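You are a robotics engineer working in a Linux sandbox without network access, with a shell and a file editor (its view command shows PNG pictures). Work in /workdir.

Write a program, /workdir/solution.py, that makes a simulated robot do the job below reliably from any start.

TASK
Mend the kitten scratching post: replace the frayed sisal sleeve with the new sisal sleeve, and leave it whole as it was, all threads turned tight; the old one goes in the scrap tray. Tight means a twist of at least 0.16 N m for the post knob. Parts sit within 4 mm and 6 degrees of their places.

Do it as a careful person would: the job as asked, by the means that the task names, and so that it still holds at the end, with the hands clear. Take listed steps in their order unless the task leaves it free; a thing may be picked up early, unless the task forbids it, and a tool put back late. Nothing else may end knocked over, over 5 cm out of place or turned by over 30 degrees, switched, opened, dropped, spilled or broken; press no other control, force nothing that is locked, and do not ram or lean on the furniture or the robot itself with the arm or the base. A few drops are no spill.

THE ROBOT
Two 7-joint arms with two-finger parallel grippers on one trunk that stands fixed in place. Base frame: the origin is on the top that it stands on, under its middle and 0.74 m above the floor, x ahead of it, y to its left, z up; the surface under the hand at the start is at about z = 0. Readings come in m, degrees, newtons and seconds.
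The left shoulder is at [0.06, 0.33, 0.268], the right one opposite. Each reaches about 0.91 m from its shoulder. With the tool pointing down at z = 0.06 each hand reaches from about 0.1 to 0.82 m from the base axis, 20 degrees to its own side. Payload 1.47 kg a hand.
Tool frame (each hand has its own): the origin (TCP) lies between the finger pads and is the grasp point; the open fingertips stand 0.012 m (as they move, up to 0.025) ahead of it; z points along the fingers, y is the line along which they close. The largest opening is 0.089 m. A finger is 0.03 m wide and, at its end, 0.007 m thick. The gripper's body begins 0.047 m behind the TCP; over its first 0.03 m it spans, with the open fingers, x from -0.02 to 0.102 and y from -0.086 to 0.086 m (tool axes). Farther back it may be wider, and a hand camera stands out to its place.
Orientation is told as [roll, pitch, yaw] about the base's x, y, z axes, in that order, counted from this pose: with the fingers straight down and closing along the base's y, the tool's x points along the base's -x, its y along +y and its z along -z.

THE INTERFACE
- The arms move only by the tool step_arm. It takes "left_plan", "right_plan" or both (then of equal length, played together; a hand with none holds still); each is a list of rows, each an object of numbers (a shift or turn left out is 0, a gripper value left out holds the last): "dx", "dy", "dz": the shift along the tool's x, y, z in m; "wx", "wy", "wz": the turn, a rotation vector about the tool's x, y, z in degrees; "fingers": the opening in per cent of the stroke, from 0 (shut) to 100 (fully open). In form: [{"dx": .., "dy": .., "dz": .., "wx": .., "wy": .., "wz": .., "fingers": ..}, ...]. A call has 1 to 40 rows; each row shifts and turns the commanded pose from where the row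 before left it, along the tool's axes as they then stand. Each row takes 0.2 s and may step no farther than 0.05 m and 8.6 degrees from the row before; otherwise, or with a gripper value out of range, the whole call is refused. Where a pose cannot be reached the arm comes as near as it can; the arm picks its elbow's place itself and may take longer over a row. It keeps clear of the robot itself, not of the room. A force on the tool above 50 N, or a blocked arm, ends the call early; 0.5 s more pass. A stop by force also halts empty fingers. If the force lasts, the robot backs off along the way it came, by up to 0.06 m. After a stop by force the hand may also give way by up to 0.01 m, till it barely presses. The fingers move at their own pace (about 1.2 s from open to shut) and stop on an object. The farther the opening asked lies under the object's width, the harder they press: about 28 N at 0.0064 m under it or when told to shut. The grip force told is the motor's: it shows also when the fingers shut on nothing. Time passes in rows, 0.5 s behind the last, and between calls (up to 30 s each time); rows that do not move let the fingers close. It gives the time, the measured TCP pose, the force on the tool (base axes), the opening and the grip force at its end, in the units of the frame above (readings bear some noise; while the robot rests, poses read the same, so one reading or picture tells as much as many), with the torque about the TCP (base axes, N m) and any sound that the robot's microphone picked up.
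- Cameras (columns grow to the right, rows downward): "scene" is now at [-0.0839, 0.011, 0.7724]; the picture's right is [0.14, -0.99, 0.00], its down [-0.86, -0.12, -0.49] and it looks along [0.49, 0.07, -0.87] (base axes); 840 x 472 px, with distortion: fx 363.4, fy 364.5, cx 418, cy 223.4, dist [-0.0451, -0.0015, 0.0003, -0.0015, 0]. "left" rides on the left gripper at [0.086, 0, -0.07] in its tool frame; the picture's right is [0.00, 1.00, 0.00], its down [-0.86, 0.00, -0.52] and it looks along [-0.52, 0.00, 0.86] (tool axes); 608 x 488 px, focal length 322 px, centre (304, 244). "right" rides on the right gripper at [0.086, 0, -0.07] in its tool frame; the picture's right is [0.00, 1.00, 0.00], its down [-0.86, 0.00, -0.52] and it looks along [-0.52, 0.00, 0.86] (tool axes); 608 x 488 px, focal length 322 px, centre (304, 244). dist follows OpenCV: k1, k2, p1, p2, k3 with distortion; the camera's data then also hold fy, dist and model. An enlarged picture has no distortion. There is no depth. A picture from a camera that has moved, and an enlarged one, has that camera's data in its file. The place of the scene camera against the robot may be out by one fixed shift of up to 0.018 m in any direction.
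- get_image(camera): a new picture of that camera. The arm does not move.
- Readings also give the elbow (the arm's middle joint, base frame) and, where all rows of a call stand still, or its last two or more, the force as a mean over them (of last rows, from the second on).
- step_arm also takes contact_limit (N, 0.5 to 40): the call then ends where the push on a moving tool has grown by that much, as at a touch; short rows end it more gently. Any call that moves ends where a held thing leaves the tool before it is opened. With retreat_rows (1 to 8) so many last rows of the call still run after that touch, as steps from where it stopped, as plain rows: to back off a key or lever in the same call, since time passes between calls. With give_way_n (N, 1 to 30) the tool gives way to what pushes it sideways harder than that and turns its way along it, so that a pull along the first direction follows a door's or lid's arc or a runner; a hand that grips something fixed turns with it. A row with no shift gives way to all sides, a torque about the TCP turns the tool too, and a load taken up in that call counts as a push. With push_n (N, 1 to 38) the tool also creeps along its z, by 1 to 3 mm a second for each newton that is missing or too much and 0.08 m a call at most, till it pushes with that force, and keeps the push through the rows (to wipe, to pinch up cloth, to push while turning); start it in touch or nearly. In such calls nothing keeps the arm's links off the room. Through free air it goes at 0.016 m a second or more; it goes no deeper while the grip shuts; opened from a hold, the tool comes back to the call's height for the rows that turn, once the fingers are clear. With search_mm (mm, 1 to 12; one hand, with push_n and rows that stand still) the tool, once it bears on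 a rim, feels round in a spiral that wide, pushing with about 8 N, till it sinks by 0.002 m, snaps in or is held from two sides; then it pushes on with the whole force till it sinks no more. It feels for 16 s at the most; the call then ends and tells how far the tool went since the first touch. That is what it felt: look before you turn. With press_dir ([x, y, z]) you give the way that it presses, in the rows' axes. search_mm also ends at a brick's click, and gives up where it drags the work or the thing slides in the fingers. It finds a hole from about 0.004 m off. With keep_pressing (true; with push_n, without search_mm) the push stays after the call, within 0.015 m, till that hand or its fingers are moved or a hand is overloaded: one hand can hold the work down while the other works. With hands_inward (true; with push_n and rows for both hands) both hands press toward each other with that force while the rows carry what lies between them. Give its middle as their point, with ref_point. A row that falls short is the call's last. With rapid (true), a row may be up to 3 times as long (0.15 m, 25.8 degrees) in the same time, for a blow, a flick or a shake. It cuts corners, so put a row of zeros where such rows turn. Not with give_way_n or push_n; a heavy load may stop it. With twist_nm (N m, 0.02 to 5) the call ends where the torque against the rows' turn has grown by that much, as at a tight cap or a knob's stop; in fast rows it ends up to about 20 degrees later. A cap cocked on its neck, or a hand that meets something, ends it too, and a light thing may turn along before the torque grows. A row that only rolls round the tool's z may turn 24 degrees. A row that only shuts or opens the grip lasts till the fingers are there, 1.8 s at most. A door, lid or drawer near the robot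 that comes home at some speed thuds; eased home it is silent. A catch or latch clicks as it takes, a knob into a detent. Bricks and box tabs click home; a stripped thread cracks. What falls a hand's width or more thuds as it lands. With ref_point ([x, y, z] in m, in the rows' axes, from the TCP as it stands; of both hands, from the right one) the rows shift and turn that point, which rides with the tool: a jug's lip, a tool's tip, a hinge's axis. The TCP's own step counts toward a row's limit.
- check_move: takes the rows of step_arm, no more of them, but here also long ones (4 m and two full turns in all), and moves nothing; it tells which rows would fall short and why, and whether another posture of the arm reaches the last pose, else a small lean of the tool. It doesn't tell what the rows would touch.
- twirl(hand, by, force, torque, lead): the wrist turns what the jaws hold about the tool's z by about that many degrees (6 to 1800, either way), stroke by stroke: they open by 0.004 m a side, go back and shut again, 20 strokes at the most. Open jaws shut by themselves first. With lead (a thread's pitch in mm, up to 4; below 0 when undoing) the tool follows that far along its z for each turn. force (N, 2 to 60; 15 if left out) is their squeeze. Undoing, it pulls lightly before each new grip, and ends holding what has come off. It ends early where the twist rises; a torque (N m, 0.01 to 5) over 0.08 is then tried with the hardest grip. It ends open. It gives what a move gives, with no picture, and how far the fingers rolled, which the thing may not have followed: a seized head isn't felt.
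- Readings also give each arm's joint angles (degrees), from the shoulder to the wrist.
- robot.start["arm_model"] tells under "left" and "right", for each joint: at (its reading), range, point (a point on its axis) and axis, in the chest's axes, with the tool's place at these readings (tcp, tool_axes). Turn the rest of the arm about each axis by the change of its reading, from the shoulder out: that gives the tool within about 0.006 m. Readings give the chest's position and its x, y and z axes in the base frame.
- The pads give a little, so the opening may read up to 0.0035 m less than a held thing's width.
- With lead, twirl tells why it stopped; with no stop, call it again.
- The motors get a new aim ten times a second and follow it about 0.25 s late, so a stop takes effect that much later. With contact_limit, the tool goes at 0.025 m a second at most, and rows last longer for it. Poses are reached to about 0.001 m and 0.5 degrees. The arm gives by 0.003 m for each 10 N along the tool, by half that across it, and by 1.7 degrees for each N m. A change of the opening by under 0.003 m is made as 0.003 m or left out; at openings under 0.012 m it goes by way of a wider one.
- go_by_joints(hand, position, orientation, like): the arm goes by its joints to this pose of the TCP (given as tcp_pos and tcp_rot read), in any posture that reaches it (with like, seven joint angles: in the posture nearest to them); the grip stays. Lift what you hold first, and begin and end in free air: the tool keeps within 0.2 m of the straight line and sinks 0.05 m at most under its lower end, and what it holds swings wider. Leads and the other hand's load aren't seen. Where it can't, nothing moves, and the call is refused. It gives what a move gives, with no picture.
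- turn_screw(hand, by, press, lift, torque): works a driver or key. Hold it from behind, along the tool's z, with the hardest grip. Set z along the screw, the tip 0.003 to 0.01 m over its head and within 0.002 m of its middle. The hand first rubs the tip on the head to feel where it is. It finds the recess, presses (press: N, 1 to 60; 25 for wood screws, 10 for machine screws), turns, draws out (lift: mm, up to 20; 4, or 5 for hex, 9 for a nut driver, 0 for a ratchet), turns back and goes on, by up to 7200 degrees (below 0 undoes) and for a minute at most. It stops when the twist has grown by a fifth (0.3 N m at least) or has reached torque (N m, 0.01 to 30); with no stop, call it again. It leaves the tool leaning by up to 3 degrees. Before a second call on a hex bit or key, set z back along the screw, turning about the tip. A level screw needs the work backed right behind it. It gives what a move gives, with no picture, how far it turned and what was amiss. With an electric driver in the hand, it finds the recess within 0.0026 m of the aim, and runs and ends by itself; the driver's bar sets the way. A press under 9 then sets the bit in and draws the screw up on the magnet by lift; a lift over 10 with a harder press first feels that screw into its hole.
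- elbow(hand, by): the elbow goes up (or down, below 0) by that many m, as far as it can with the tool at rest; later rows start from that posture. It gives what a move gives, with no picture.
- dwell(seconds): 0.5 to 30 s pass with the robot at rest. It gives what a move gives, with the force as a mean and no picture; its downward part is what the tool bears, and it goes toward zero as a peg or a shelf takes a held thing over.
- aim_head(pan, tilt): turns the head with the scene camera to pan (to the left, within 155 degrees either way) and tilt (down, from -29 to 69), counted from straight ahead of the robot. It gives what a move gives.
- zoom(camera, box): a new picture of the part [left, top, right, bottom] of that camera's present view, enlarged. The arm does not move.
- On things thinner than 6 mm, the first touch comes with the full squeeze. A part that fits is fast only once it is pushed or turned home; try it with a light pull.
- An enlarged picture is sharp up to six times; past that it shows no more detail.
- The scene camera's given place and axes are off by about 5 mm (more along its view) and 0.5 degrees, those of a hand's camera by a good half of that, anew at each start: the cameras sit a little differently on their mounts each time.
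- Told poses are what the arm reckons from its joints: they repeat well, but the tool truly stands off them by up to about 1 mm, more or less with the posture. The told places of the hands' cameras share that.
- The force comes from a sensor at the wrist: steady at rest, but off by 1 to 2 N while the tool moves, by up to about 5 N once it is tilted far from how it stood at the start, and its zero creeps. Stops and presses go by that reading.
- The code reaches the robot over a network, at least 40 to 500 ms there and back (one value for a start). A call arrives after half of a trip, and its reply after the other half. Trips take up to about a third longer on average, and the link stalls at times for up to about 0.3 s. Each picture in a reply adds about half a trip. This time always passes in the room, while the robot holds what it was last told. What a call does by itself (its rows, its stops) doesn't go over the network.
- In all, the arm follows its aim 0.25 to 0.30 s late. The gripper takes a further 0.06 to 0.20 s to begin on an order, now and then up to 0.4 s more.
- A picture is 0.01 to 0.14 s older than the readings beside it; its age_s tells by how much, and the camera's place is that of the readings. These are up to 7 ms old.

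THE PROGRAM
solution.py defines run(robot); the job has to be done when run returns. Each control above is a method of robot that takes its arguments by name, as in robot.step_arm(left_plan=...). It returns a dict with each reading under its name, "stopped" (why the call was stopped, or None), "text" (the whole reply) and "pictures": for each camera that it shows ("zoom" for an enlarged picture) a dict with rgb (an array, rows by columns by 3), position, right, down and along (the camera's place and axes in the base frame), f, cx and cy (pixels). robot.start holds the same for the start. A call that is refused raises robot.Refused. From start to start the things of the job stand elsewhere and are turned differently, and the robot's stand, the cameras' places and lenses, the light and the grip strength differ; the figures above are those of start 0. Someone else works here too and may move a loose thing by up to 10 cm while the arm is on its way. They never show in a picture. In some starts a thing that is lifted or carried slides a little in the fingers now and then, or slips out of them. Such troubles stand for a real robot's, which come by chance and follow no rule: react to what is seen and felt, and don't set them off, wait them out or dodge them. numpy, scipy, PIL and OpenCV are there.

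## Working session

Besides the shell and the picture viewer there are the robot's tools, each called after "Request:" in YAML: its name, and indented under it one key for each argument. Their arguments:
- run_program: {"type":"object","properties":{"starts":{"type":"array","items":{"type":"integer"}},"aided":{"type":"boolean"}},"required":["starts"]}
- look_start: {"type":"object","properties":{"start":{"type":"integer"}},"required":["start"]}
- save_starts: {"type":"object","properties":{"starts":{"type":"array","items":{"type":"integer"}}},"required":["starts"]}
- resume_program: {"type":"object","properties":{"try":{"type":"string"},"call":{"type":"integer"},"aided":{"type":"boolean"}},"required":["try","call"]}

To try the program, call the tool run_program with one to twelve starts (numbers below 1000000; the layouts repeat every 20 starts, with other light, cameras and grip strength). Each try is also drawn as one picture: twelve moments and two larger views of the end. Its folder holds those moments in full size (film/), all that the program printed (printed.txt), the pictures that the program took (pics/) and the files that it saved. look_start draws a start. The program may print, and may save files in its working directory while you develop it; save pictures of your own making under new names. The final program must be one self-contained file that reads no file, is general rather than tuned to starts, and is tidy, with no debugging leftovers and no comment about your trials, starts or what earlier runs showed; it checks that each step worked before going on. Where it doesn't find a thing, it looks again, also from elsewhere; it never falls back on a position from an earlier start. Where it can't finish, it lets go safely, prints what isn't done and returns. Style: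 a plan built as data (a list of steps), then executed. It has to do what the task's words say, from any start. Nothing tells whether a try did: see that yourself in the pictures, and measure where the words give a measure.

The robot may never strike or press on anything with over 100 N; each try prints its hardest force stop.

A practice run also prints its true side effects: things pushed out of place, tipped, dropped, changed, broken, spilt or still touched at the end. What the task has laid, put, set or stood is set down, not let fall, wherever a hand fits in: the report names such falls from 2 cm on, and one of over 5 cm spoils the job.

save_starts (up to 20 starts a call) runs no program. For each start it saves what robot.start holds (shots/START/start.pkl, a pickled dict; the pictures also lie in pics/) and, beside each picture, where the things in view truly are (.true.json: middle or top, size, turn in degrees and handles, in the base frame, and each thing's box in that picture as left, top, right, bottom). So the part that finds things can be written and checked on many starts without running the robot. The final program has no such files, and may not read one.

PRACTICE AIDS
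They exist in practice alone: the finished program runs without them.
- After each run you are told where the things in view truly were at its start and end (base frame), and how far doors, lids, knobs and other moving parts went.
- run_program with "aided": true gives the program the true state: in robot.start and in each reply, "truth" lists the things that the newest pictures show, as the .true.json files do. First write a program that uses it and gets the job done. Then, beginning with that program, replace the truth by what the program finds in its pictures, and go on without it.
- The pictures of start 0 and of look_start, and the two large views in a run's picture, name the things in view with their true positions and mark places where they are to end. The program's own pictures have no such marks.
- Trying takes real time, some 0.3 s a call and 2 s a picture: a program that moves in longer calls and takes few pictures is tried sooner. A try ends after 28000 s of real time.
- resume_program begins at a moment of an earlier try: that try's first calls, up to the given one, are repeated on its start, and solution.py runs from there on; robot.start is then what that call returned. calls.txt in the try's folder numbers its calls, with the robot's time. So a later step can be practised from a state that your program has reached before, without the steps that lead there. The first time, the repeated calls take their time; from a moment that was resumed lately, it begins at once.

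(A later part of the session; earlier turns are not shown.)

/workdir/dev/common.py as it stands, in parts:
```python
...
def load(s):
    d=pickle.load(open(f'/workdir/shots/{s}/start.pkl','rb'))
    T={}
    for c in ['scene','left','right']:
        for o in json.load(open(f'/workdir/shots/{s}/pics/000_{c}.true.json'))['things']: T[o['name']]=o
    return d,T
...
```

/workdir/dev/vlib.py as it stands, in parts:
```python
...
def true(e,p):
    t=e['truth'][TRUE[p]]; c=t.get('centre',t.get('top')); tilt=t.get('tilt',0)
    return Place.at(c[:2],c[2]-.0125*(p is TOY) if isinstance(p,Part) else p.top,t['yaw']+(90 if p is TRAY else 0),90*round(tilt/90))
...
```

Request:
run_program:
  starts: [136,137,138,139,140,141,142,143,144,145,146,147]

```text
start 136: the program ran to its end; ended at 958 s after 280 calls; force stops 0; side effects: none; picture: runs/039_start136/film.png
truly, at the start (base frame, m): new sisal sleeve middle [0.229, 0.301, 0.085], turned 41.0 degrees; oak ring middle [0.29, 0.12, 0.19], turned -90.0 degrees; grooming brush ring middle [0.29, 0.12, 0.213], turned -90.0 degrees; toy arm middle [0.29, 0.12, 0.248], turned -90.0 degrees; post knob middle [0.29, 0.12, 0.257], turned -90.0 degrees; frayed sisal sleeve middle [0.29, 0.12, 0.107], turned -90.0 degrees; scrap tray inside top [0.29, -0.078, 0.014], turned -90.0 degrees; scratching post leaflet middle [0.548, 0.081, 0.133], turned -98.0 degrees
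truly, at the end (base frame, m): new sisal sleeve middle [0.29, 0.12, 0.107], turned 73.0 degrees; oak ring middle [0.291, 0.121, 0.19], turned -167.0 degrees; grooming brush ring middle [0.291, 0.121, 0.213], turned -91.0 degrees; toy arm middle [0.291, 0.121, 0.248], turned -90.0 degrees; post knob middle [0.29, 0.121, 0.257], turned -100.0 degrees; frayed sisal sleeve middle [0.291, -0.079, 0.04], turned -89.0 degrees; scrap tray inside top [0.29, -0.078, 0.014], turned -90.0 degrees
The scratching post is mended.

start 137: the program ran to its end; ended at 1072 s after 303 calls; force stops 0; side effects: none; picture: runs/039_start137/film.png
truly, at the start (base frame, m): new sisal sleeve middle [0.276, 0.215, 0.085], turned -43.0 degrees; oak ring middle [0.29, 0.07, 0.19], turned -90.0 degrees; grooming brush ring middle [0.29, 0.07, 0.213], turned -90.0 degrees; toy arm middle [0.29, 0.07, 0.248], turned -90.0 degrees; post knob middle [0.29, 0.07, 0.257], turned -90.0 degrees; frayed sisal sleeve middle [0.29, 0.07, 0.107], turned -90.0 degrees; scrap tray inside top [0.29, -0.128, 0.014], turned -90.0 degrees
truly, at the end (base frame, m): new sisal sleeve middle [0.29, 0.068, 0.107], turned -3.0 degrees; oak ring middle [0.29, 0.069, 0.19], turned -115.0 degrees; grooming brush ring middle [0.29, 0.068, 0.213], turned -53.0 degrees; toy arm middle [0.289, 0.069, 0.248], turned -91.0 degrees; post knob middle [0.29, 0.069, 0.257], turned -89.0 degrees; frayed sisal sleeve middle [0.29, -0.129, 0.04], turned -90.0 degrees; scrap tray inside top [0.29, -0.128, 0.014], turned -90.0 degrees
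put the new sleeve on: the fingers do not hold the new sleeve
The scratching post is mended.

start 138: the program ran to its end; ended at 987 s after 299 calls; force stops 0; side effects: none; picture: runs/039_start138/film.png
truly, at the start (base frame, m): new sisal sleeve middle [0.25, 0.217, 0.085], turned 65.0 degrees; oak ring middle [0.29, 0.07, 0.19], turned -90.0 degrees; grooming brush ring middle [0.29, 0.07, 0.213], turned -90.0 degrees; toy arm middle [0.29, 0.07, 0.248], turned -90.0 degrees; post knob middle [0.29, 0.07, 0.257], turned -90.0 degrees; frayed sisal sleeve middle [0.29, 0.07, 0.107], turned -90.0 degrees; scrap tray inside top [0.29, -0.128, 0.014], turned -90.0 degrees
truly, at the end (base frame, m): new sisal sleeve middle [0.291, 0.07, 0.107], turned 90.0 degrees; oak ring middle [0.291, 0.07, 0.19], turned -77.0 degrees; grooming brush ring middle [0.291, 0.07, 0.213], turned -127.0 degrees; toy arm middle [0.29, 0.07, 0.248], turned -90.0 degrees; post knob middle [0.29, 0.07, 0.257], turned -56.0 degrees; frayed sisal sleeve middle [0.291, -0.129, 0.04], turned -90.0 degrees; scrap tray inside top [0.29, -0.128, 0.014], turned -90.0 degrees
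The scratching post is mended.

start 139: the program ran to its end; ended at 968 s after 295 calls; force stops 0; side effects: none; picture: runs/039_start139/film.png
truly, at the start (base frame, m): new sisal sleeve middle [0.334, 0.324, 0.085], turned -17.0 degrees; oak ring middle [0.29, 0.07, 0.19], turned -90.0 degrees; grooming brush ring middle [0.29, 0.07, 0.213], turned -90.0 degrees; toy arm middle [0.29, 0.07, 0.248], turned -90.0 degrees; post knob middle [0.29, 0.07, 0.257], turned -90.0 degrees; frayed sisal sleeve middle [0.29, 0.07, 0.107], turned -90.0 degrees; scrap tray inside top [0.29, -0.128, 0.014], turned -90.0 degrees; scratching post leaflet middle [0.569, 0.112, 0.133], turned -108.0 degrees; scrap tray middle [0.29, -0.128, 0.026], turned -90.0 degrees; kitten post foot middle [0.29, 0.07, 0.133], turned -90.0 degrees
truly, at the end (base frame, m): new sisal sleeve middle [0.29, 0.071, 0.107], turned 11.0 degrees; oak ring middle [0.291, 0.07, 0.19], turned 16.0 degrees; grooming brush ring middle [0.291, 0.07, 0.213], turned -89.0 degrees; toy arm middle [0.291, 0.07, 0.248], turned -89.0 degrees; post knob middle [0.29, 0.07, 0.257], turned 104.0 degrees; frayed sisal sleeve middle [0.292, -0.127, 0.04], turned -90.0 degrees; scrap tray inside top [0.29, -0.128, 0.014], turned -90.0 degrees
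The scratching post is mended.

start 140: the program ran to its end; ended at 921 s after 300 calls; force stops 0; side effects: none; picture: runs/039_start140/film.png
truly, at the start (base frame, m): new sisal sleeve middle [0.214, 0.248, 0.085], turned -9.0 degrees; oak ring middle [0.29, 0.07, 0.19], turned -90.0 degrees; grooming brush ring middle [0.29, 0.07, 0.213], turned -90.0 degrees; toy arm middle [0.29, 0.07, 0.248], turned -90.0 degrees; post knob middle [0.29, 0.07, 0.257], turned -90.0 degrees; frayed sisal sleeve middle [0.29, 0.07, 0.107], turned -90.0 degrees; scrap tray inside top [0.29, -0.128, 0.014], turned -90.0 degrees; kitten post foot middle [0.29, 0.07, 0.133], turned -90.0 degrees
truly, at the end (base frame, m): new sisal sleeve middle [0.29, 0.07, 0.107], turned 39.0 degrees; oak ring middle [0.29, 0.069, 0.19], turned 162.0 degrees; grooming brush ring middle [0.29, 0.069, 0.213], turned -84.0 degrees; toy arm middle [0.291, 0.07, 0.248], turned -90.0 degrees; post knob middle [0.29, 0.07, 0.257], turned -89.0 degrees; frayed sisal sleeve middle [0.291, -0.128, 0.04], turned -89.0 degrees; scrap tray inside top [0.29, -0.128, 0.014], turned -90.0 degrees
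The scratching post is mended.

start 141: the program ran to its end; ended at 935 s after 281 calls; force stops 0; side effects: none; picture: runs/039_start141/film.png
truly, at the start (base frame, m): new sisal sleeve middle [0.248, 0.255, 0.085], turned 156.0 degrees; oak ring middle [0.29, 0.07, 0.19], turned -90.0 degrees; grooming brush ring middle [0.29, 0.07, 0.213], turned -90.0 degrees; toy arm middle [0.29, 0.07, 0.248], turned -90.0 degrees; post knob middle [0.29, 0.07, 0.257], turned -90.0 degrees; frayed sisal sleeve middle [0.29, 0.07, 0.107], turned -90.0 degrees; scrap tray inside top [0.29, -0.128, 0.014], turned -90.0 degrees; kitten post foot middle [0.29, 0.07, 0.133], turned -90.0 degrees; scratching post leaflet middle [0.591, 0.112, 0.133], turned -97.0 degrees
truly, at the end (base frame, m): new sisal sleeve middle [0.29, 0.071, 0.107], turned -170.0 degrees; oak ring middle [0.291, 0.07, 0.19], turned -89.0 degrees; grooming brush ring middle [0.29, 0.07, 0.213], turned 127.0 degrees; toy arm middle [0.29, 0.07, 0.248], turned -90.0 degrees; post knob middle [0.29, 0.07, 0.257], turned 121.0 degrees; frayed sisal sleeve middle [0.29, -0.127, 0.04], turned -90.0 degrees; scrap tray inside top [0.29, -0.128, 0.014], turned -90.0 degrees
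The scratching post is mended.

start 142: the program ran to its end; ended at 1098 s after 364 calls; force stops 0; side effects: none; picture: runs/039_start142/film.png
truly, at the start (base frame, m): new sisal sleeve middle [0.266, 0.215, 0.085], turned 178.0 degrees; oak ring middle [0.29, 0.02, 0.19], turned -90.0 degrees; grooming brush ring middle [0.29, 0.02, 0.213], turned -90.0 degrees; toy arm middle [0.29, 0.02, 0.248], turned -90.0 degrees; post knob middle [0.29, 0.02, 0.257], turned -90.0 degrees; frayed sisal sleeve middle [0.29, 0.02, 0.107], turned -90.0 degrees; scrap tray inside top [0.29, -0.178, 0.014], turned -90.0 degrees; scratching post leaflet middle [0.56, -0.032, 0.133], turned -89.0 degrees; scrap tray middle [0.29, -0.178, 0.026], turned -90.0 degrees; kitten post foot middle [0.29, 0.02, 0.133], turned -90.0 degrees
truly, at the end (base frame, m): new sisal sleeve middle [0.289, 0.02, 0.107], turned -165.0 degrees; oak ring middle [0.29, 0.019, 0.19], turned 98.0 degrees; grooming brush ring middle [0.29, 0.02, 0.213], turned -159.0 degrees; toy arm middle [0.29, 0.019, 0.248], turned -90.0 degrees; post knob middle [0.29, 0.02, 0.257], turned -120.0 degrees; frayed sisal sleeve middle [0.292, -0.171, 0.04], turned -90.0 degrees; scrap tray inside top [0.29, -0.178, 0.014], turned -90.0 degrees
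unscrew the post knob and lay it aside: the part has left the fingers
put the oak ring back: the oak ring sticks on the rod
put the toy arm back: the part has left the fingers
The scratching post is mended.

start 143: the program ran to its end; ended at 985 s after 327 calls; force stops 0; side effects: none; picture: runs/039_start143/film.png
truly, at the start (base frame, m): new sisal sleeve middle [0.219, 0.322, 0.085], turned 96.0 degrees; oak ring middle [0.24, 0.17, 0.19], turned -90.0 degrees; grooming brush ring middle [0.24, 0.17, 0.213], turned -90.0 degrees; toy arm middle [0.24, 0.17, 0.248], turned -90.0 degrees; post knob middle [0.24, 0.17, 0.257], turned -90.0 degrees; frayed sisal sleeve middle [0.24, 0.17, 0.107], turned -90.0 degrees; scrap tray inside top [0.24, -0.028, 0.014], turned -90.0 degrees; scratching post leaflet middle [0.508, 0.151, 0.133], turned -81.0 degrees; scrap tray middle [0.24, -0.028, 0.026], turned -90.0 degrees; kitten post foot middle [0.24, 0.17, 0.133], turned -90.0 degrees
truly, at the end (base frame, m): new sisal sleeve middle [0.24, 0.169, 0.107], turned 37.0 degrees; oak ring middle [0.241, 0.169, 0.19], turned 100.0 degrees; grooming brush ring middle [0.24, 0.169, 0.213], turned -82.0 degrees; toy arm middle [0.241, 0.169, 0.248], turned -90.0 degrees; post knob middle [0.24, 0.17, 0.257], turned -75.0 degrees; frayed sisal sleeve middle [0.241, -0.029, 0.04], turned -90.0 degrees
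The scratching post is mended.

start 144: the program ran to its end; ended at 1002 s after 275 calls; force stops 0; side effects: none; picture: runs/039_start144/film.png
truly, at the start (base frame, m): new sisal sleeve middle [0.217, 0.283, 0.085], turned -155.0 degrees; oak ring middle [0.29, 0.07, 0.19], turned -90.0 degrees; grooming brush ring middle [0.29, 0.07, 0.213], turned -90.0 degrees; toy arm middle [0.29, 0.07, 0.248], turned -90.0 degrees; post knob middle [0.29, 0.07, 0.257], turned -90.0 degrees; frayed sisal sleeve middle [0.29, 0.07, 0.107], turned -90.0 degrees; scrap tray inside top [0.29, -0.128, 0.014], turned -90.0 degrees; scratching post leaflet middle [0.584, -0.031, 0.133], turned -85.0 degrees
truly, at the end (base frame, m): new sisal sleeve middle [0.29, 0.069, 0.107], turned -113.0 degrees; oak ring middle [0.291, 0.07, 0.19], turned -163.0 degrees; grooming brush ring middle [0.289, 0.07, 0.213], turned -63.0 degrees; toy arm middle [0.291, 0.07, 0.248], turned -89.0 degrees; post knob middle [0.29, 0.07, 0.257], turned 107.0 degrees; frayed sisal sleeve middle [0.29, -0.127, 0.04], turned -90.0 degrees; scrap tray inside top [0.29, -0.128, 0.014], turned -90.0 degrees
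The scratching post is mended.

start 145: the program ran to its end; ended at 996 s after 278 calls; force stops 0; side effects: none; picture: runs/039_start145/film.png
truly, at the start (base frame, m): new sisal sleeve middle [0.23, 0.224, 0.085], turned -173.0 degrees; oak ring middle [0.29, 0.07, 0.19], turned -90.0 degrees; grooming brush ring middle [0.29, 0.07, 0.213], turned -90.0 degrees; toy arm middle [0.29, 0.07, 0.248], turned -90.0 degrees; post knob middle [0.29, 0.07, 0.257], turned -90.0 degrees; frayed sisal sleeve middle [0.29, 0.07, 0.107], turned -90.0 degrees; scrap tray inside top [0.29, -0.128, 0.014], turned -90.0 degrees; scratching post leaflet middle [0.564, 0.154, 0.133], turned -79.0 degrees; kitten post foot middle [0.29, 0.07, 0.133], turned -90.0 degrees
truly, at the end (base frame, m): new sisal sleeve middle [0.29, 0.071, 0.107], turned -132.0 degrees; oak ring middle [0.29, 0.07, 0.19], turned -60.0 degrees; grooming brush ring middle [0.29, 0.07, 0.213], turned 88.0 degrees; toy arm middle [0.29, 0.07, 0.248], turned -90.0 degrees; post knob middle [0.29, 0.07, 0.257], turned 90.0 degrees; frayed sisal sleeve middle [0.288, -0.127, 0.04], turned -90.0 degrees; scrap tray inside top [0.29, -0.128, 0.014], turned -90.0 degrees
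The scratching post is mended.

start 146: the program ran to its end; ended at 944 s after 281 calls; force stops 0; side effects: none; picture: runs/039_start146/film.png
truly, at the start (base frame, m): new sisal sleeve middle [0.203, 0.217, 0.085], turned -12.0 degrees; oak ring middle [0.29, 0.07, 0.19], turned -90.0 degrees; grooming brush ring middle [0.29, 0.07, 0.213], turned -90.0 degrees; toy arm middle [0.29, 0.07, 0.248], turned -90.0 degrees; post knob middle [0.29, 0.07, 0.257], turned -90.0 degrees; frayed sisal sleeve middle [0.29, 0.07, 0.107], turned -90.0 degrees; scrap tray inside top [0.29, -0.128, 0.014], turned -90.0 degrees; kitten post foot middle [0.29, 0.07, 0.133], turned -90.0 degrees; scrap tray middle [0.29, -0.128, 0.026], turned -90.0 degrees; mending board middle [0.29, 0.07, 0.005], turned -90.0 degrees; scratching post leaflet middle [0.583, 0.187, 0.133], turned -89.0 degrees
truly, at the end (base frame, m): new sisal sleeve middle [0.289, 0.069, 0.107], turned 19.0 degrees; oak ring middle [0.29, 0.069, 0.19], turned -52.0 degrees; grooming brush ring middle [0.29, 0.07, 0.213], turned -126.0 degrees; toy arm middle [0.29, 0.069, 0.248], turned -91.0 degrees; post knob middle [0.29, 0.069, 0.257], turned 75.0 degrees; frayed sisal sleeve middle [0.291, -0.127, 0.04], turned -90.0 degrees; scrap tray inside top [0.29, -0.128, 0.014], turned -90.0 degrees
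The scratching post is mended.

start 147: the program ran to its end; ended at 1106 s after 310 calls; force stops 0; side effects: none; picture: runs/039_start147/film.png
truly, at the start (base frame, m): new sisal sleeve middle [0.21, 0.293, 0.085], turned 123.0 degrees; oak ring middle [0.29, 0.12, 0.19], turned -90.0 degrees; grooming brush ring middle [0.29, 0.12, 0.213], turned -90.0 degrees; toy arm middle [0.29, 0.12, 0.248], turned -90.0 degrees; post knob middle [0.29, 0.12, 0.257], turned -90.0 degrees; frayed sisal sleeve middle [0.29, 0.12, 0.107], turned -90.0 degrees; scrap tray inside top [0.29, -0.078, 0.014], turned -90.0 degrees; scratching post leaflet middle [0.575, 0.168, 0.133], turned -99.0 degrees; kitten post foot middle [0.29, 0.12, 0.133], turned -90.0 degrees; scrap tray middle [0.29, -0.078, 0.026], turned -90.0 degrees; mending board middle [0.29, 0.12, 0.005], turned -90.0 degrees
truly, at the end (base frame, m): new sisal sleeve middle [0.289, 0.121, 0.107], turned 155.0 degrees; oak ring middle [0.29, 0.122, 0.19], turned 56.0 degrees; grooming brush ring middle [0.291, 0.121, 0.213], turned -5.0 degrees; toy arm middle [0.29, 0.121, 0.248], turned -90.0 degrees; post knob middle [0.29, 0.121, 0.257], turned -84.0 degrees; frayed sisal sleeve middle [0.292, -0.079, 0.04], turned -89.0 degrees; scrap tray inside top [0.29, -0.078, 0.014], turned -90.0 degrees
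The scratching post is mended.
```

View /workdir/runs/039_start142/film.png

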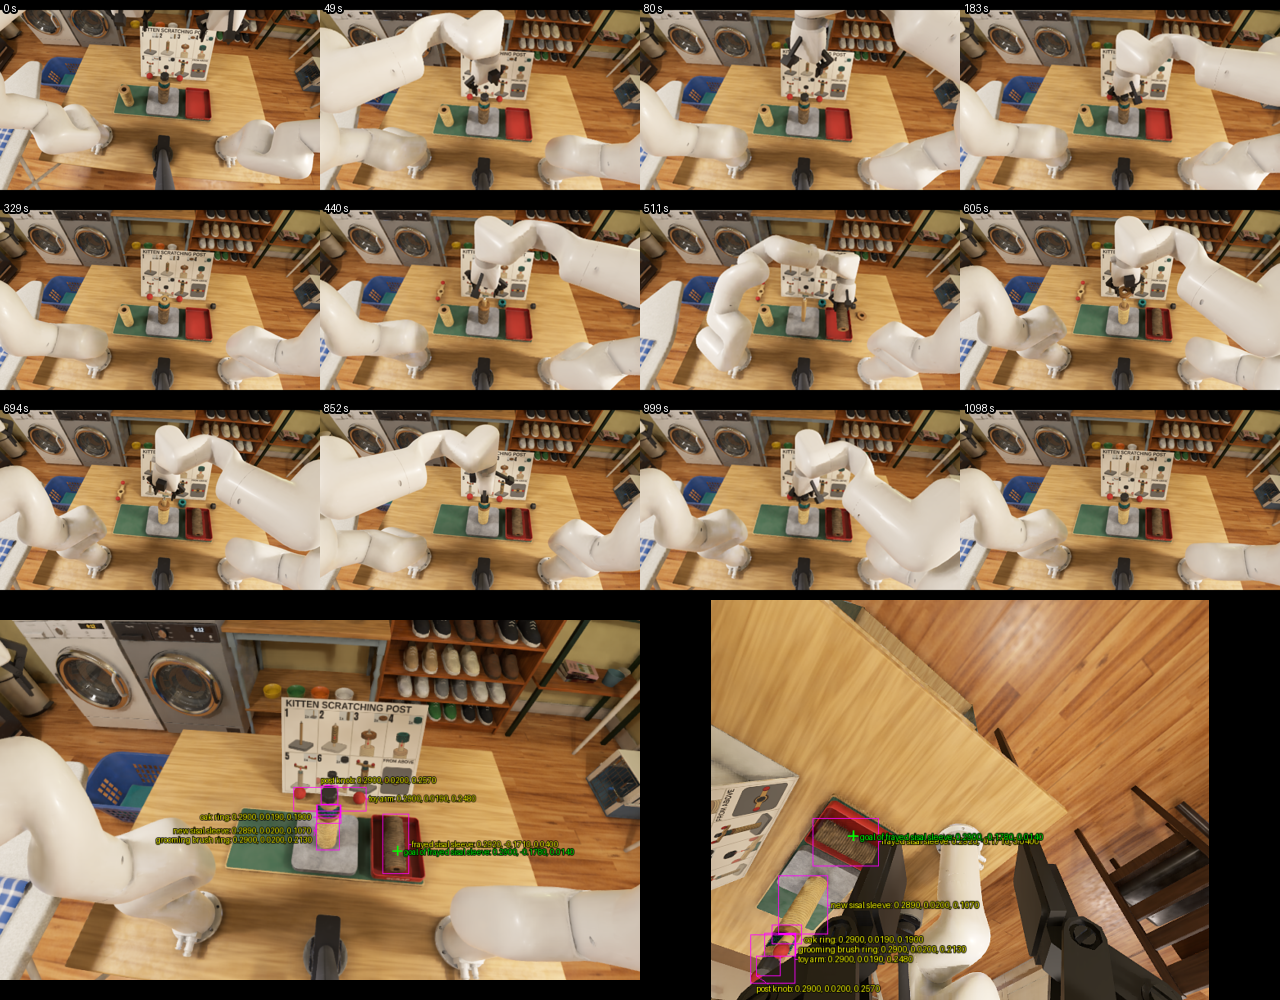

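View /workdir/runs/039_start137/film.png

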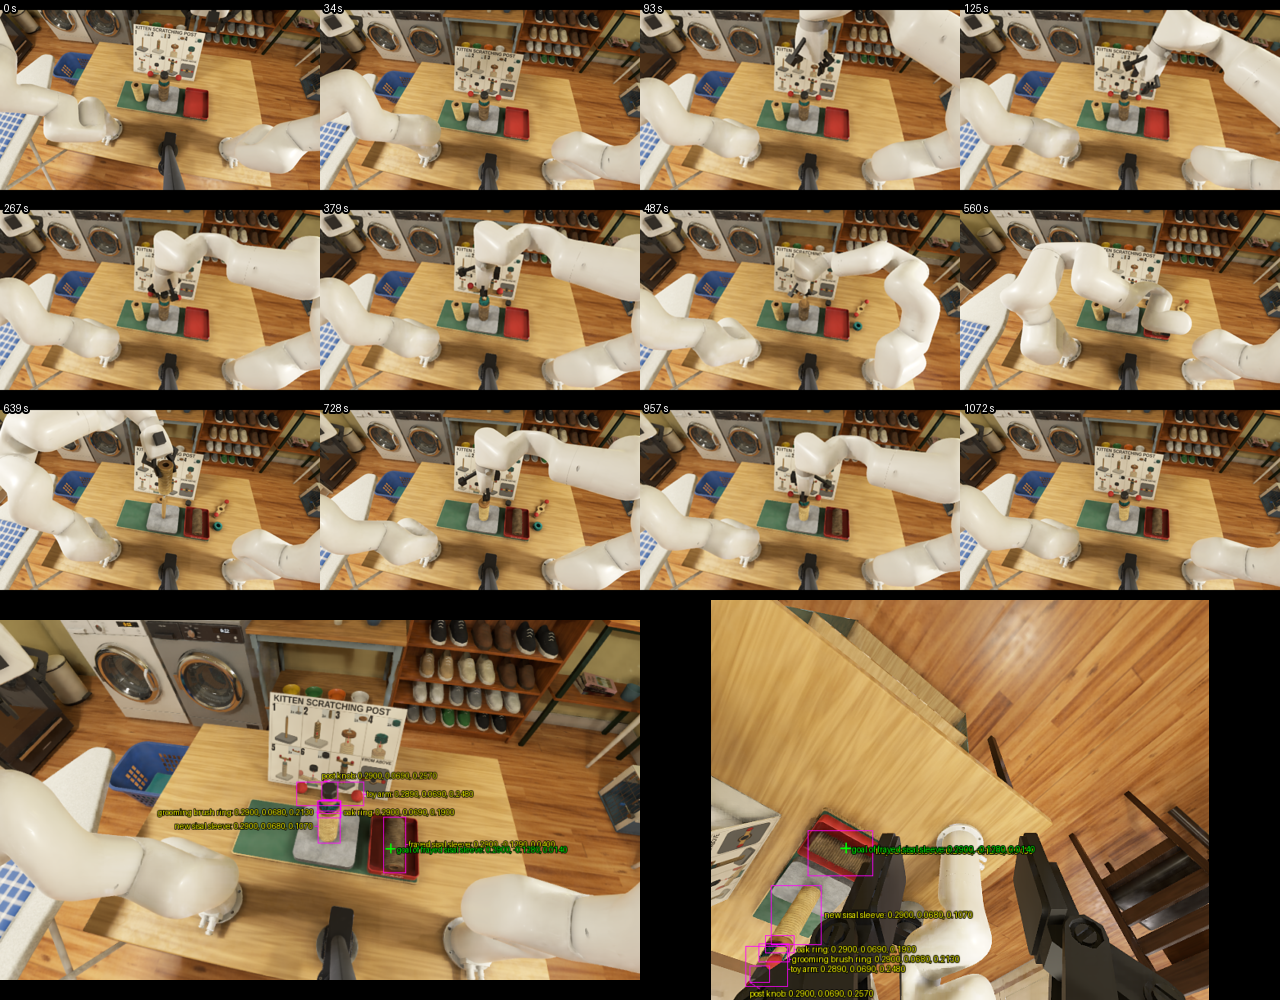

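```bash
cd /workdir; ls runs/039_start137; grep -n -i -E "left the tool|force on the tool|blocked" runs/039_start137/calls.txt | head -20; head -5 runs/039_start137/calls.txt | cut -c1-250
```

```text
calls.txt
film
film.png
pics
printed.txt
solution.py
1 0.3 s check_move
2 8.5 s step_arm
3 8.9 s check_move
4 17.2 s step_arm
5 18.7 s aim_head
```

```bash
cd /workdir && awk '$2>560 && $2<660' runs/039_start137/calls.txt | tr '\n' ';' | cut -c1-2500; echo; ls runs/039_start137/pics | grep png | tr '\n' ' '; cat dev/mont.py
```

```text
144 560.3 s get_image;145 563.9 s check_move;146 568.8 s step_arm;147 569.2 s get_image;148 571.2 s step_arm;149 576.3 s step_arm;150 576.7 s get_image;151 578.7 s step_arm;152 579.1 s get_image;153 582.0 s step_arm;154 583.8 s step_arm;155 584.2 s check_move;156 589.4 s step_arm;157 589.8 s get_image;158 591.0 s check_move;159 595.5 s step_arm;160 595.9 s get_image;161 597.1 s check_move;162 599.9 s step_arm;163 600.3 s get_image;164 613.5 s check_move;165 618.3 s step_arm;166 618.7 s get_image;167 620.9 s step_arm;168 625.8 s step_arm;169 626.2 s get_image;170 628.3 s step_arm;171 628.7 s get_image;172 631.6 s step_arm;173 632.0 s get_image;174 633.4 s check_move;175 637.5 s step_arm;176 637.9 s get_image;177 639.1 s get_image;178 639.7 s get_image;179 642.5 s step_arm;180 645.6 s step_arm;181 646.7 s step_arm;182 650.0 s step_arm;183 658.4 s step_arm;

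000_left.png 000_right.png 000_scene.png 008_scene.png 009_scene.png 010_right.png 011_zoom.png 015_left.png 018_left.png 022_left.png 025_left.png 032_right.png 035_right.png 039_right.png 042_right.png 047_scene.png 051_right.png 054_right.png 058_scene.png 059_right.png 069_right.png 071_right.png 079_right.png 082_scene.png 083_right.png 084_right.png 088_right.png 090_right.png 098_right.png 104_scene.png 105_left.png 109_left.png 111_left.png 119_left.png 125_scene.png 126_right.png 130_right.png 132_right.png 140_right.png 145_scene.png 146_left.png 151_left.png 153_left.png 157_left.png 158_scene.png 159_left.png 164_left.png 165_scene.png 166_left.png 169_left.png 172_left.png 174_left.png 180_scene.png 183_left.png 186_left.png 189_left.png 193_left.png 195_left.png 197_left.png 200_left.png 201_scene.png 202_left.png 212_scene.png 213_left.png 218_right.png 221_right.png 223_right.png 225_right.png 229_right.png 230_scene.png 231_right.png 241_scene.png 242_right.png 247_left.png 250_left.png 252_left.png 254_left.png 257_left.png 258_scene.png 259_left.png 269_scene.png 270_left.png 275_right.png 278_right.png 280_right.png 282_right.png 285_right.png 286_scene.png 287_right.png 297_scene.png 298_right.png 299_right.png 302_right.png 305_right.png 307_right.png 309_right.png 312_right.png 313_scene.png 314_right.png 325_scene.png 326_right.png 327_right.png 330_zoom.png import sys,cv2,numpy as np
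def mont(files,out,cols=2,w=608,h=488):
    ims=[]
    for f in files:
        im=cv2.imread(f) if isinstance(f,str) else f
        k=min(w/im.shape[1],h/im.shape[0]); im=cv2.resize(im,None,fx=k,fy=k,interpolation=cv2.INTER_AREA if k<1 else cv2.INTER_CUBIC)[:h,:w]
        c=np.zeros((h,w,3),np.uint8); c[:im.shape[0],:im.shape[1]]=im
        if isinstance(f,str): cv2.putText(c,f.split('/')[-1],(5,18),0,.55,(0,255,255),1)
        ims.append(c)
    while len(ims)%cols: ims.append(ims[0]*0)
    cv2.imwrite(out,np.vstack([np.hstack(ims[i:i+cols]) for i in range(0,len(ims),cols)]))
if __name__=='__main__':
    cols=int(sys.argv[1]); w=int(sys.argv[2]); mont(sys.argv[3:],'/tmp/m.png',cols,w,int(w*488/608))
```

```bash
cd /workdir/runs/039_start137/pics && python3 /workdir/dev/mont.py 4 400 169_left.png 172_left.png 174_left.png 180_scene.png 183_left.png 186_left.png 189_left.png 193_left.png
```

```text
(no output)
```

View /tmp/m.png

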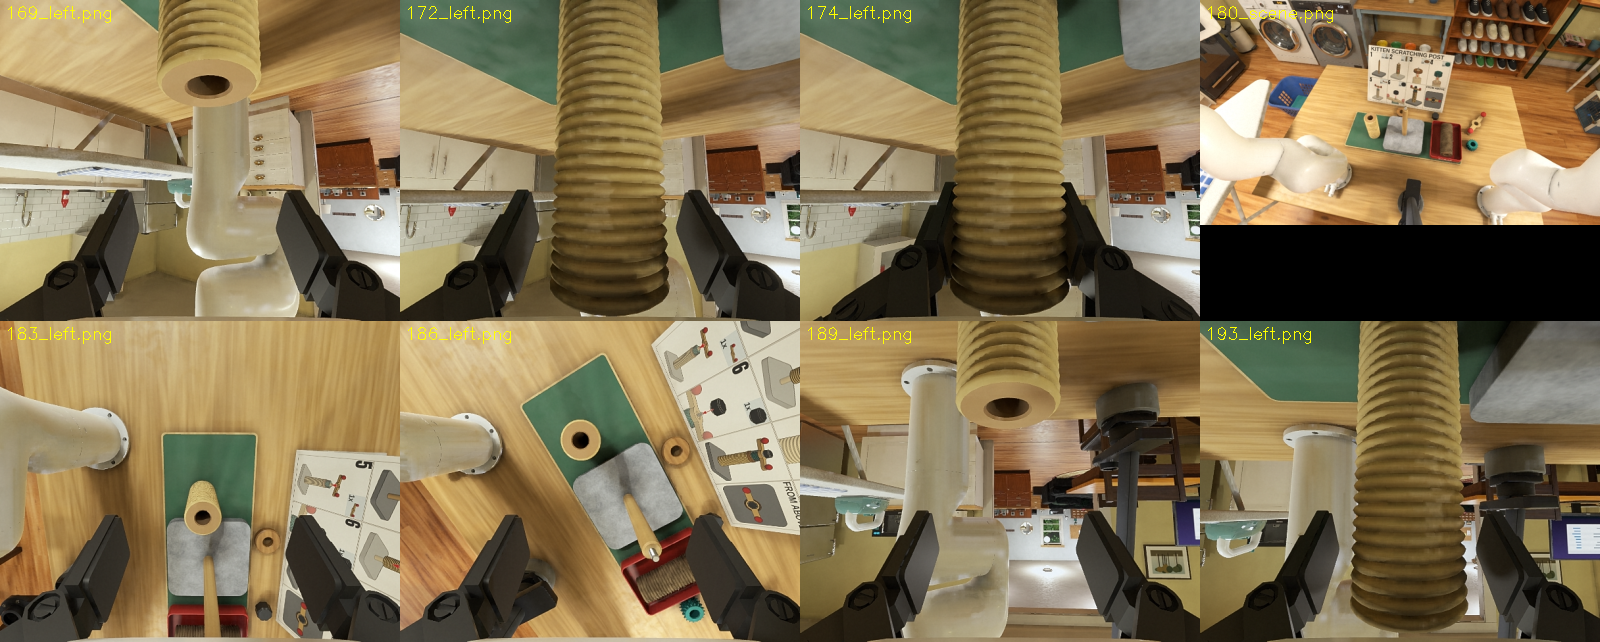

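```bash
cd /workdir && sed -n 1,175p src/4_bench.py; cat dev/fakewhy.py | head -60; cat dev/fakeall.sh
```

```text
# ---------------------------------------------------------------------------------------------- bench

ON_LEVEL = (0.003, 0.003, 0, 0, 0, 3)
ANY_WAY = (0.003, 0.003, 0.005, 6, 6, 4)
IN_JAWS = (0.0007, 0, 0.0007, 0, 1.5, 0)
LIKELY, SURE = 0.17, 0.3    # scores of a match
BETTER = 0.12               # by how much a match must beat the one at the expected place

# What to look for first, how far round (the toy arm, once that is found), in what steps and over what turn.
SURVEY = [(LEAFLET, 0.5, 0.02, 360), (TRAY, 0.5, 0.015, 180), (TOY, 0.4, 0.008, 180), (FOOT, 0.03, 0.006, 90),
          (BOARD, 0.06, 0.006, 180)]


def recheck(measure, place, guesses, freedom, axes=np.eye(3), finest=FINE):
    """The place, or one that grows from the guesses and scores clearly better; with its score."""
    score = measure(place[None], finest)[0]
    other, other_score = locate(measure, guesses, freedom, axes, finest)
    print('  recheck %.2f %.2f' % (score, other_score), *np.round(1000 * (other.centre - place.centre) @ axes, 1), '|', *np.round(Rotation.from_matrix(other.axes @ place.axes.T).as_rotvec(degrees=True) @ axes, 1))  # DEV
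    return (other, other_score) if other_score > max(score + BETTER, LIKELY) else (place, score)


def track(part, measure, place, slide):
    """A held part's place and its score, if it has not slid along its axis by more than this."""
    shifts, turns = np.linspace(-0.012, 0.012, 17), np.arange(-9, 10, 3) if part is TOY else [0]
    changes = grid(shifts, [0], shifts[abs(shifts) < slide + 0.001], [0], np.arange(-12, 13, 2), turns)
    freedom = (*IN_JAWS[:5], 1.5 * (part is TOY))
    return recheck(measure, place, moved(place, changes, place.axes), freedom, place.axes, FINEST)


def depth_of(part, places):
    """How far the whole part reaches under its middle."""
    depth = half_height(part, places.axis)
    if part is TOY:
        depth = np.maximum(depth, BALL.radius - (places.axes[..., 2, :] @ TOY_BALLS.T).min(-1))
    return depth


def sunk(part, places):
    """How deep the part would be in the table."""
    return np.maximum(depth_of(part, places) - places.z - 0.002, 0)


def is_within(part, place, points):
    """Whether the points lie in the round body of a part at this place."""
    local = place.inverse().points(points)
    return (norm(local[:, :2]) < part.width / 2) & (abs(local[:, 2]) < part.height / 2)


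class Bench:
    """What is known of where things are, and the looking that keeps it true."""

    def __init__(self, link, arms):
        self.arms, self.eyes = arms, Eyes(link, arms)
        self.places = {}
        self.last_seen = {}     # x and y of the parts whose place is not known
        self.doubts = []        # places at which a part was sought in vain
        self.overhang = 0.0     # how far over the stud a lost part may stand
        self.toy_turn = 0.0     # of the toy arm against the foot, as found
        self.as_found = None    # the scene camera's view before the work

    # ---- knowing

    @property
    def stack(self):
        """The parts that are on the rod."""
        return [thing for thing, place in self.places.items()
                if isinstance(thing, Part) and norm(place.xy - self.places[FOOT].xy) < ROD_RADIUS]

    def seat(self, part):
        foot = self.places[FOOT]
        return Place.at(foot.xy, part.seat + part.height / 2, foot.yaw + self.toy_turn * (part is TOY))

    def note(self, part, place):
        self.places[part] = place

    def shift(self, thing, place):
        """Note a thing's new place; the foot takes along what is on its rod."""
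        change = place @ self.places[thing].inverse()
        for part in self.stack * (thing is FOOT):
            self.note(part, change @ self.places[part])
        self.note(thing, place)

    def forget(self, part):
        place = self.places.pop(part)
        self.last_seen[part] = place.xy
        return place

    def doubt(self, part):
        self.doubts.append(self.places[part])
        return self.forget(part)

    def lose(self, part, xy):
        """Note where a part has left the fingers. Over the post, it may have caught on the stud."""
        self.last_seen[part] = xy
        self.overhang = part.height if norm(xy - self.places[FOOT].xy) < 0.06 else 0.0

    def is_over(self, part, slab, margin=0.0):
        plan = block(self.places[slab].xy, 0, slab.half, self.places[slab].yaw)
        return part in self.places and outside(self.places[part].centre, [plan])[0] < margin

    def lies_in_tray(self, part):
        """Whether the part rests on the tray's floor."""
        return self.is_over(part, TRAY) and self.places[part].z < TRAY_FLOOR + part.width / 2 + 0.006

    def under_toy(self, part):
        """Whether the toy arm, on the post, is in the way of a hand that comes down on the part."""
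        return TOY in self.stack and outside(self.places[part].centre, blocks_of(TOY, self.places[TOY])).min() < 0.035

    @property
    def toy_askew(self):
        """How far the toy arm is turned from the way it was found."""
        return abs(wrap(self.places[TOY].yaw - self.seat(TOY).yaw, 180)) if TOY in self.stack else 90.0

    @property
    def table(self):
        """The least and the greatest x and y of what stands on the table."""
        standing = np.vstack([corners(slab, self.places[slab])[:, :2] for slab in (BOARD, LEAFLET)]
                             + [arm.shoulder for arm in self.arms])
        return standing.min(0), standing.max(0)

    def blocks(self, spare=0.0):
        """All obstacles: the robot's mast and arm bases, the rod, the things, and any furniture beside the table.

        Tall ones are grown by spare.
        """
        blocks = [block((0, 0), 0.12, radius=0.06), block((-0.1, 0), 0.9, (0.1, 0.015))]
        blocks += [block(arm.shoulder, 0.33, radius=0.075) for arm in self.arms]
        if BOARD in self.places:
            (_, right), (_, left) = self.table
            blocks += [block((0, y), 0.2, (2.0, 0.5)) for y in (right - 0.76, left + 0.76)]
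            blocks.append(block(self.places[FOOT].xy, STUD_TOP + self.overhang, radius=ROD_RADIUS + self.overhang / 4))
        blocks = np.array(blocks + [each for thing, place in self.places.items() for each in blocks_of(thing, place)])
        blocks[:, -2] += spare * np.minimum(blocks[:, -1] / 0.1, 1) ** 2
        return blocks

    def free_spots(self, part, turned=UNMOVED):
        """Rows [x, y, yaw, drawback] at which the part, turned this way at yaw 0, has room on the bare table.

        The best ones are near the post and away from the open ends of the tent-shaped leaflet.
        """
        (low, high), post = np.add(self.table, [[0.14, 0], [0, 0]]), self.places[FOOT].xy
        spots = grid(np.arange(low[0], high[0], 0.007), np.arange(low[1], high[1], 0.015), np.arange(0, 360, 30))
        balls, blocks = Place(np.zeros(3), turned.axes).balls(part_balls(part)), self.blocks()
        centres = Place.at(spots[:, :2], 0.0, spots[:, 2]).points(balls[:, :3])[..., :2]
        gaps = np.vstack([(outside(batch, blocks) - balls[:, 3, None]).min(1) for batch in batches(centres, 2000)])
        room, elbow_room = gaps.min(1), gaps[:, blocks[:, -1] > 0.12].min(1)
        open_ends = self.places[LEAFLET].points(np.outer([1, -1], [LEAFLET.half[0], 0, 0]))[:, :2]
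        wants = [0.015 - room, 0.08 - elbow_room, 0.22 - norm(spots[:, None, :2] - open_ends).min(1)]
        spots = np.column_stack([spots, norm(spots[:, :2] - post) + [5, 2, 1.5] @ np.maximum(wants, 0)])
        left = (room > 0.003) & (elbow_room > 0.05) & ((centres >= low) & (centres <= high)).all((1, 2))
        left &= norm(spots[:, :2] - self.last_seen.get(part, post)) > 0.07
        chosen = []
        while len(chosen) < 14 and left.any():
            apart = norm(spots[:, :2] - spots[left][np.argmin(spots[left, 3]), :2])
            chosen.append(spots[left & (apart == 0)])
            left &= apart > 0.07
        if not chosen:
            raise Trouble(f"there is no room for the {part.name}")
        return np.vstack(chosen)

    def floor(self, points):
        """The height of what a loose part would lie on at these points."""
        low, cell = points.reshape(-1, 2).min(0), 0.003
        index = np.round((points - low) / cell).astype(int)
        cells = low + cell * np.stack(np.indices(index.reshape(-1, 2).max(0) + 1), -1)
        tray = self.places[TRAY]
        blocks = [blocks_of(thing, place) for thing, place in self.places.items() if thing is not LEAFLET]
        blocks = np.vstack([*blocks, block(tray.xy, TRAY_FLOOR, TRAY.half, tray.yaw)])
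        blocks = blocks[blocks[:, -1] < 0.07]
        return ((outside(cells, blocks) < 0) * blocks[:, -1]).max(-1)[index[..., 0], index[..., 1]]

    def support(self, sticks):
        """The heights and slopes at which straight things [x, y, heading, length] lie on the floor."""
        xy, way, length = sticks[:, :2], sticks[:, 2], sticks[:, 3]
        steps = length[:, None] * np.linspace(0.03, 0.47, 8 if length.max() > 0.1 else 4)
exec(open('/workdir/dev/fake.py').read()); exec(open('/workdir/dev/why.py').read())
for st in map(int,sys.argv[1:]):
    f=Fake(st)
    with quiet() as b: run(f)
    print(st,'\n'.join(l for l in b.getvalue().split('\n') if l and not l.startswith(('  go','==','  seated'))),f.now['t'])
export OMP_NUM_THREADS=1; cd /workdir
(python3 dev/fakewhy.py 0 1 2 3 4 5 6 7 8 9 > /tmp/fa &  python3 dev/fakewhy.py 10 11 12 13 14 15 16 17 18 19 > /tmp/fb; wait); cat /tmp/fa /tmp/fb | sed 's/The scratching post is mended./ok/' | cut -c1-150 | paste -s -d'|' | cut -c1-2500
```

```bash
cd /workdir && ls runs | grep -E "start(9|29|49|109|129)$"; ls keep | head -40; python3 - <<'E'
import pickle,json,glob,numpy as np
for s in (9,1009,1029,1049):
    try:
        d=pickle.load(open(f'shots/{s}/start.pkl','rb'))
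    except Exception as e:
        print(s,e); continue
    print(s,d['right_joint angles'],d['right_tcp_pos'],d['chest position'], np.round(d['arm_model']['right']['point'][:3],3).tolist(), np.round(d['arm_model']['right']['axis'][:3],2).tolist())
    for f in glob.glob(f'shots/{s}/**/*scene*.true.json',recursive=True):
        t=json.load(open(f))
        for x in (t if isinstance(t,list) else t.get('things',t)):
            if 'leaflet' in str(x): print('   ',x)
E
```

```text
008_start9
009_start9
010_start9
011_start9
015_start9
016_start9
017_start9
020_start9
021_start9
022_start109
028_start9
030_start9
036_start129
037_start129
038_start129
028_start10
028_start13
028_start16
028_start18
028_start2
028_start5
028_start6
028_start9
029_start0
029_start1
029_start11
029_start12
029_start3
029_start4
029_start7
029_start8
030_start0
030_start1
030_start10
030_start13
030_start14
030_start15
030_start17
030_start2
030_start5
030_start6
030_start8
030_start9
031_start112
031_start113
031_start114
031_start115
031_start116
031_start117
031_start118
031_start119
031_start120
031_start121
031_start122
031_start123
9 [67.9, -20.6, -26.3, 92.7, -9.3, 105.6, -139.5] [0.3606, -0.1526, 0.4784] [-0.0001, 0.0001, 0.268] [[0.06, -0.33, 0.0], [0.06, -0.33, 0.0], [0.021, -0.425, 0.274]] [[0.0, 0.0, 1.0], [-0.93, 0.38, 0.0], [-0.13, -0.33, 0.94]]
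    {'name': 'scratching post leaflet', 'centre': [0.39, -0.331, 0.133], 'size': [0.42, 0.193, 0.265], 'yaw': -179.0, 'tilt': 0, 'foot_top_z': [0.0, 0.265], 'box': [575, 102, 749, 357]}
1009 [62.7, -25.9, -22.9, 104.6, -9.9, 99.3, -139.7] [0.3548, -0.1648, 0.4363] [-0.0001, -0.0001, 0.268] [[0.06, -0.33, 0.0], [0.06, -0.33, 0.0], [0.001, -0.444, 0.264]] [[0.0, 0.0, 1.0], [-0.89, 0.46, 0.0], [-0.2, -0.39, 0.9]]
    {'name': 'scratching post leaflet', 'centre': [0.39, -0.331, 0.133], 'size': [0.42, 0.193, 0.265], 'yaw': -179.0, 'tilt': 0, 'foot_top_z': [0.0, 0.265], 'box': [513, 98, 684, 348]}
1029 [65.8, -24.3, -24.9, 97.5, -10.3, 104.5, -139.6] [0.3539, -0.1685, 0.4674] [-0.0, -0.0002, 0.2681] [[0.06, -0.33, 0.0], [0.06, -0.33, 0.0], [0.011, -0.44, 0.267]] [[0.0, 0.0, 1.0], [-0.91, 0.41, 0.0], [-0.17, -0.37, 0.91]]
    {'name': 'scratching post leaflet', 'centre': [0.39, -0.331, 0.133], 'size': [0.42, 0.193, 0.265], 'yaw': -179.0, 'tilt': 0, 'foot_top_z': [0.0, 0.265], 'box': [540, 119, 704, 357]}
1049 [55.9, -15.4, -17.4, 93.2, -4.6, 101.5, -141.8] [0.3716, -0.1235, 0.461] [-0.0, 0.0002, 0.268] [[0.06, -0.33, 0.0], [0.06, -0.33, 0.0], [0.016, -0.394, 0.282]] [[0.0, 0.0, 1.0], [-0.83, 0.56, 0.0], [-0.15, -0.22, 0.96]]
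    {'name': 'scratching post leaflet', 'centre': [0.39, -0.331, 0.133], 'size': [0.42, 0.193, 0.265], 'yaw': -179.0, 'tilt': 0, 'foot_top_z': [0.0, 0.265], 'box': [453, 74, 611, 296]}
```

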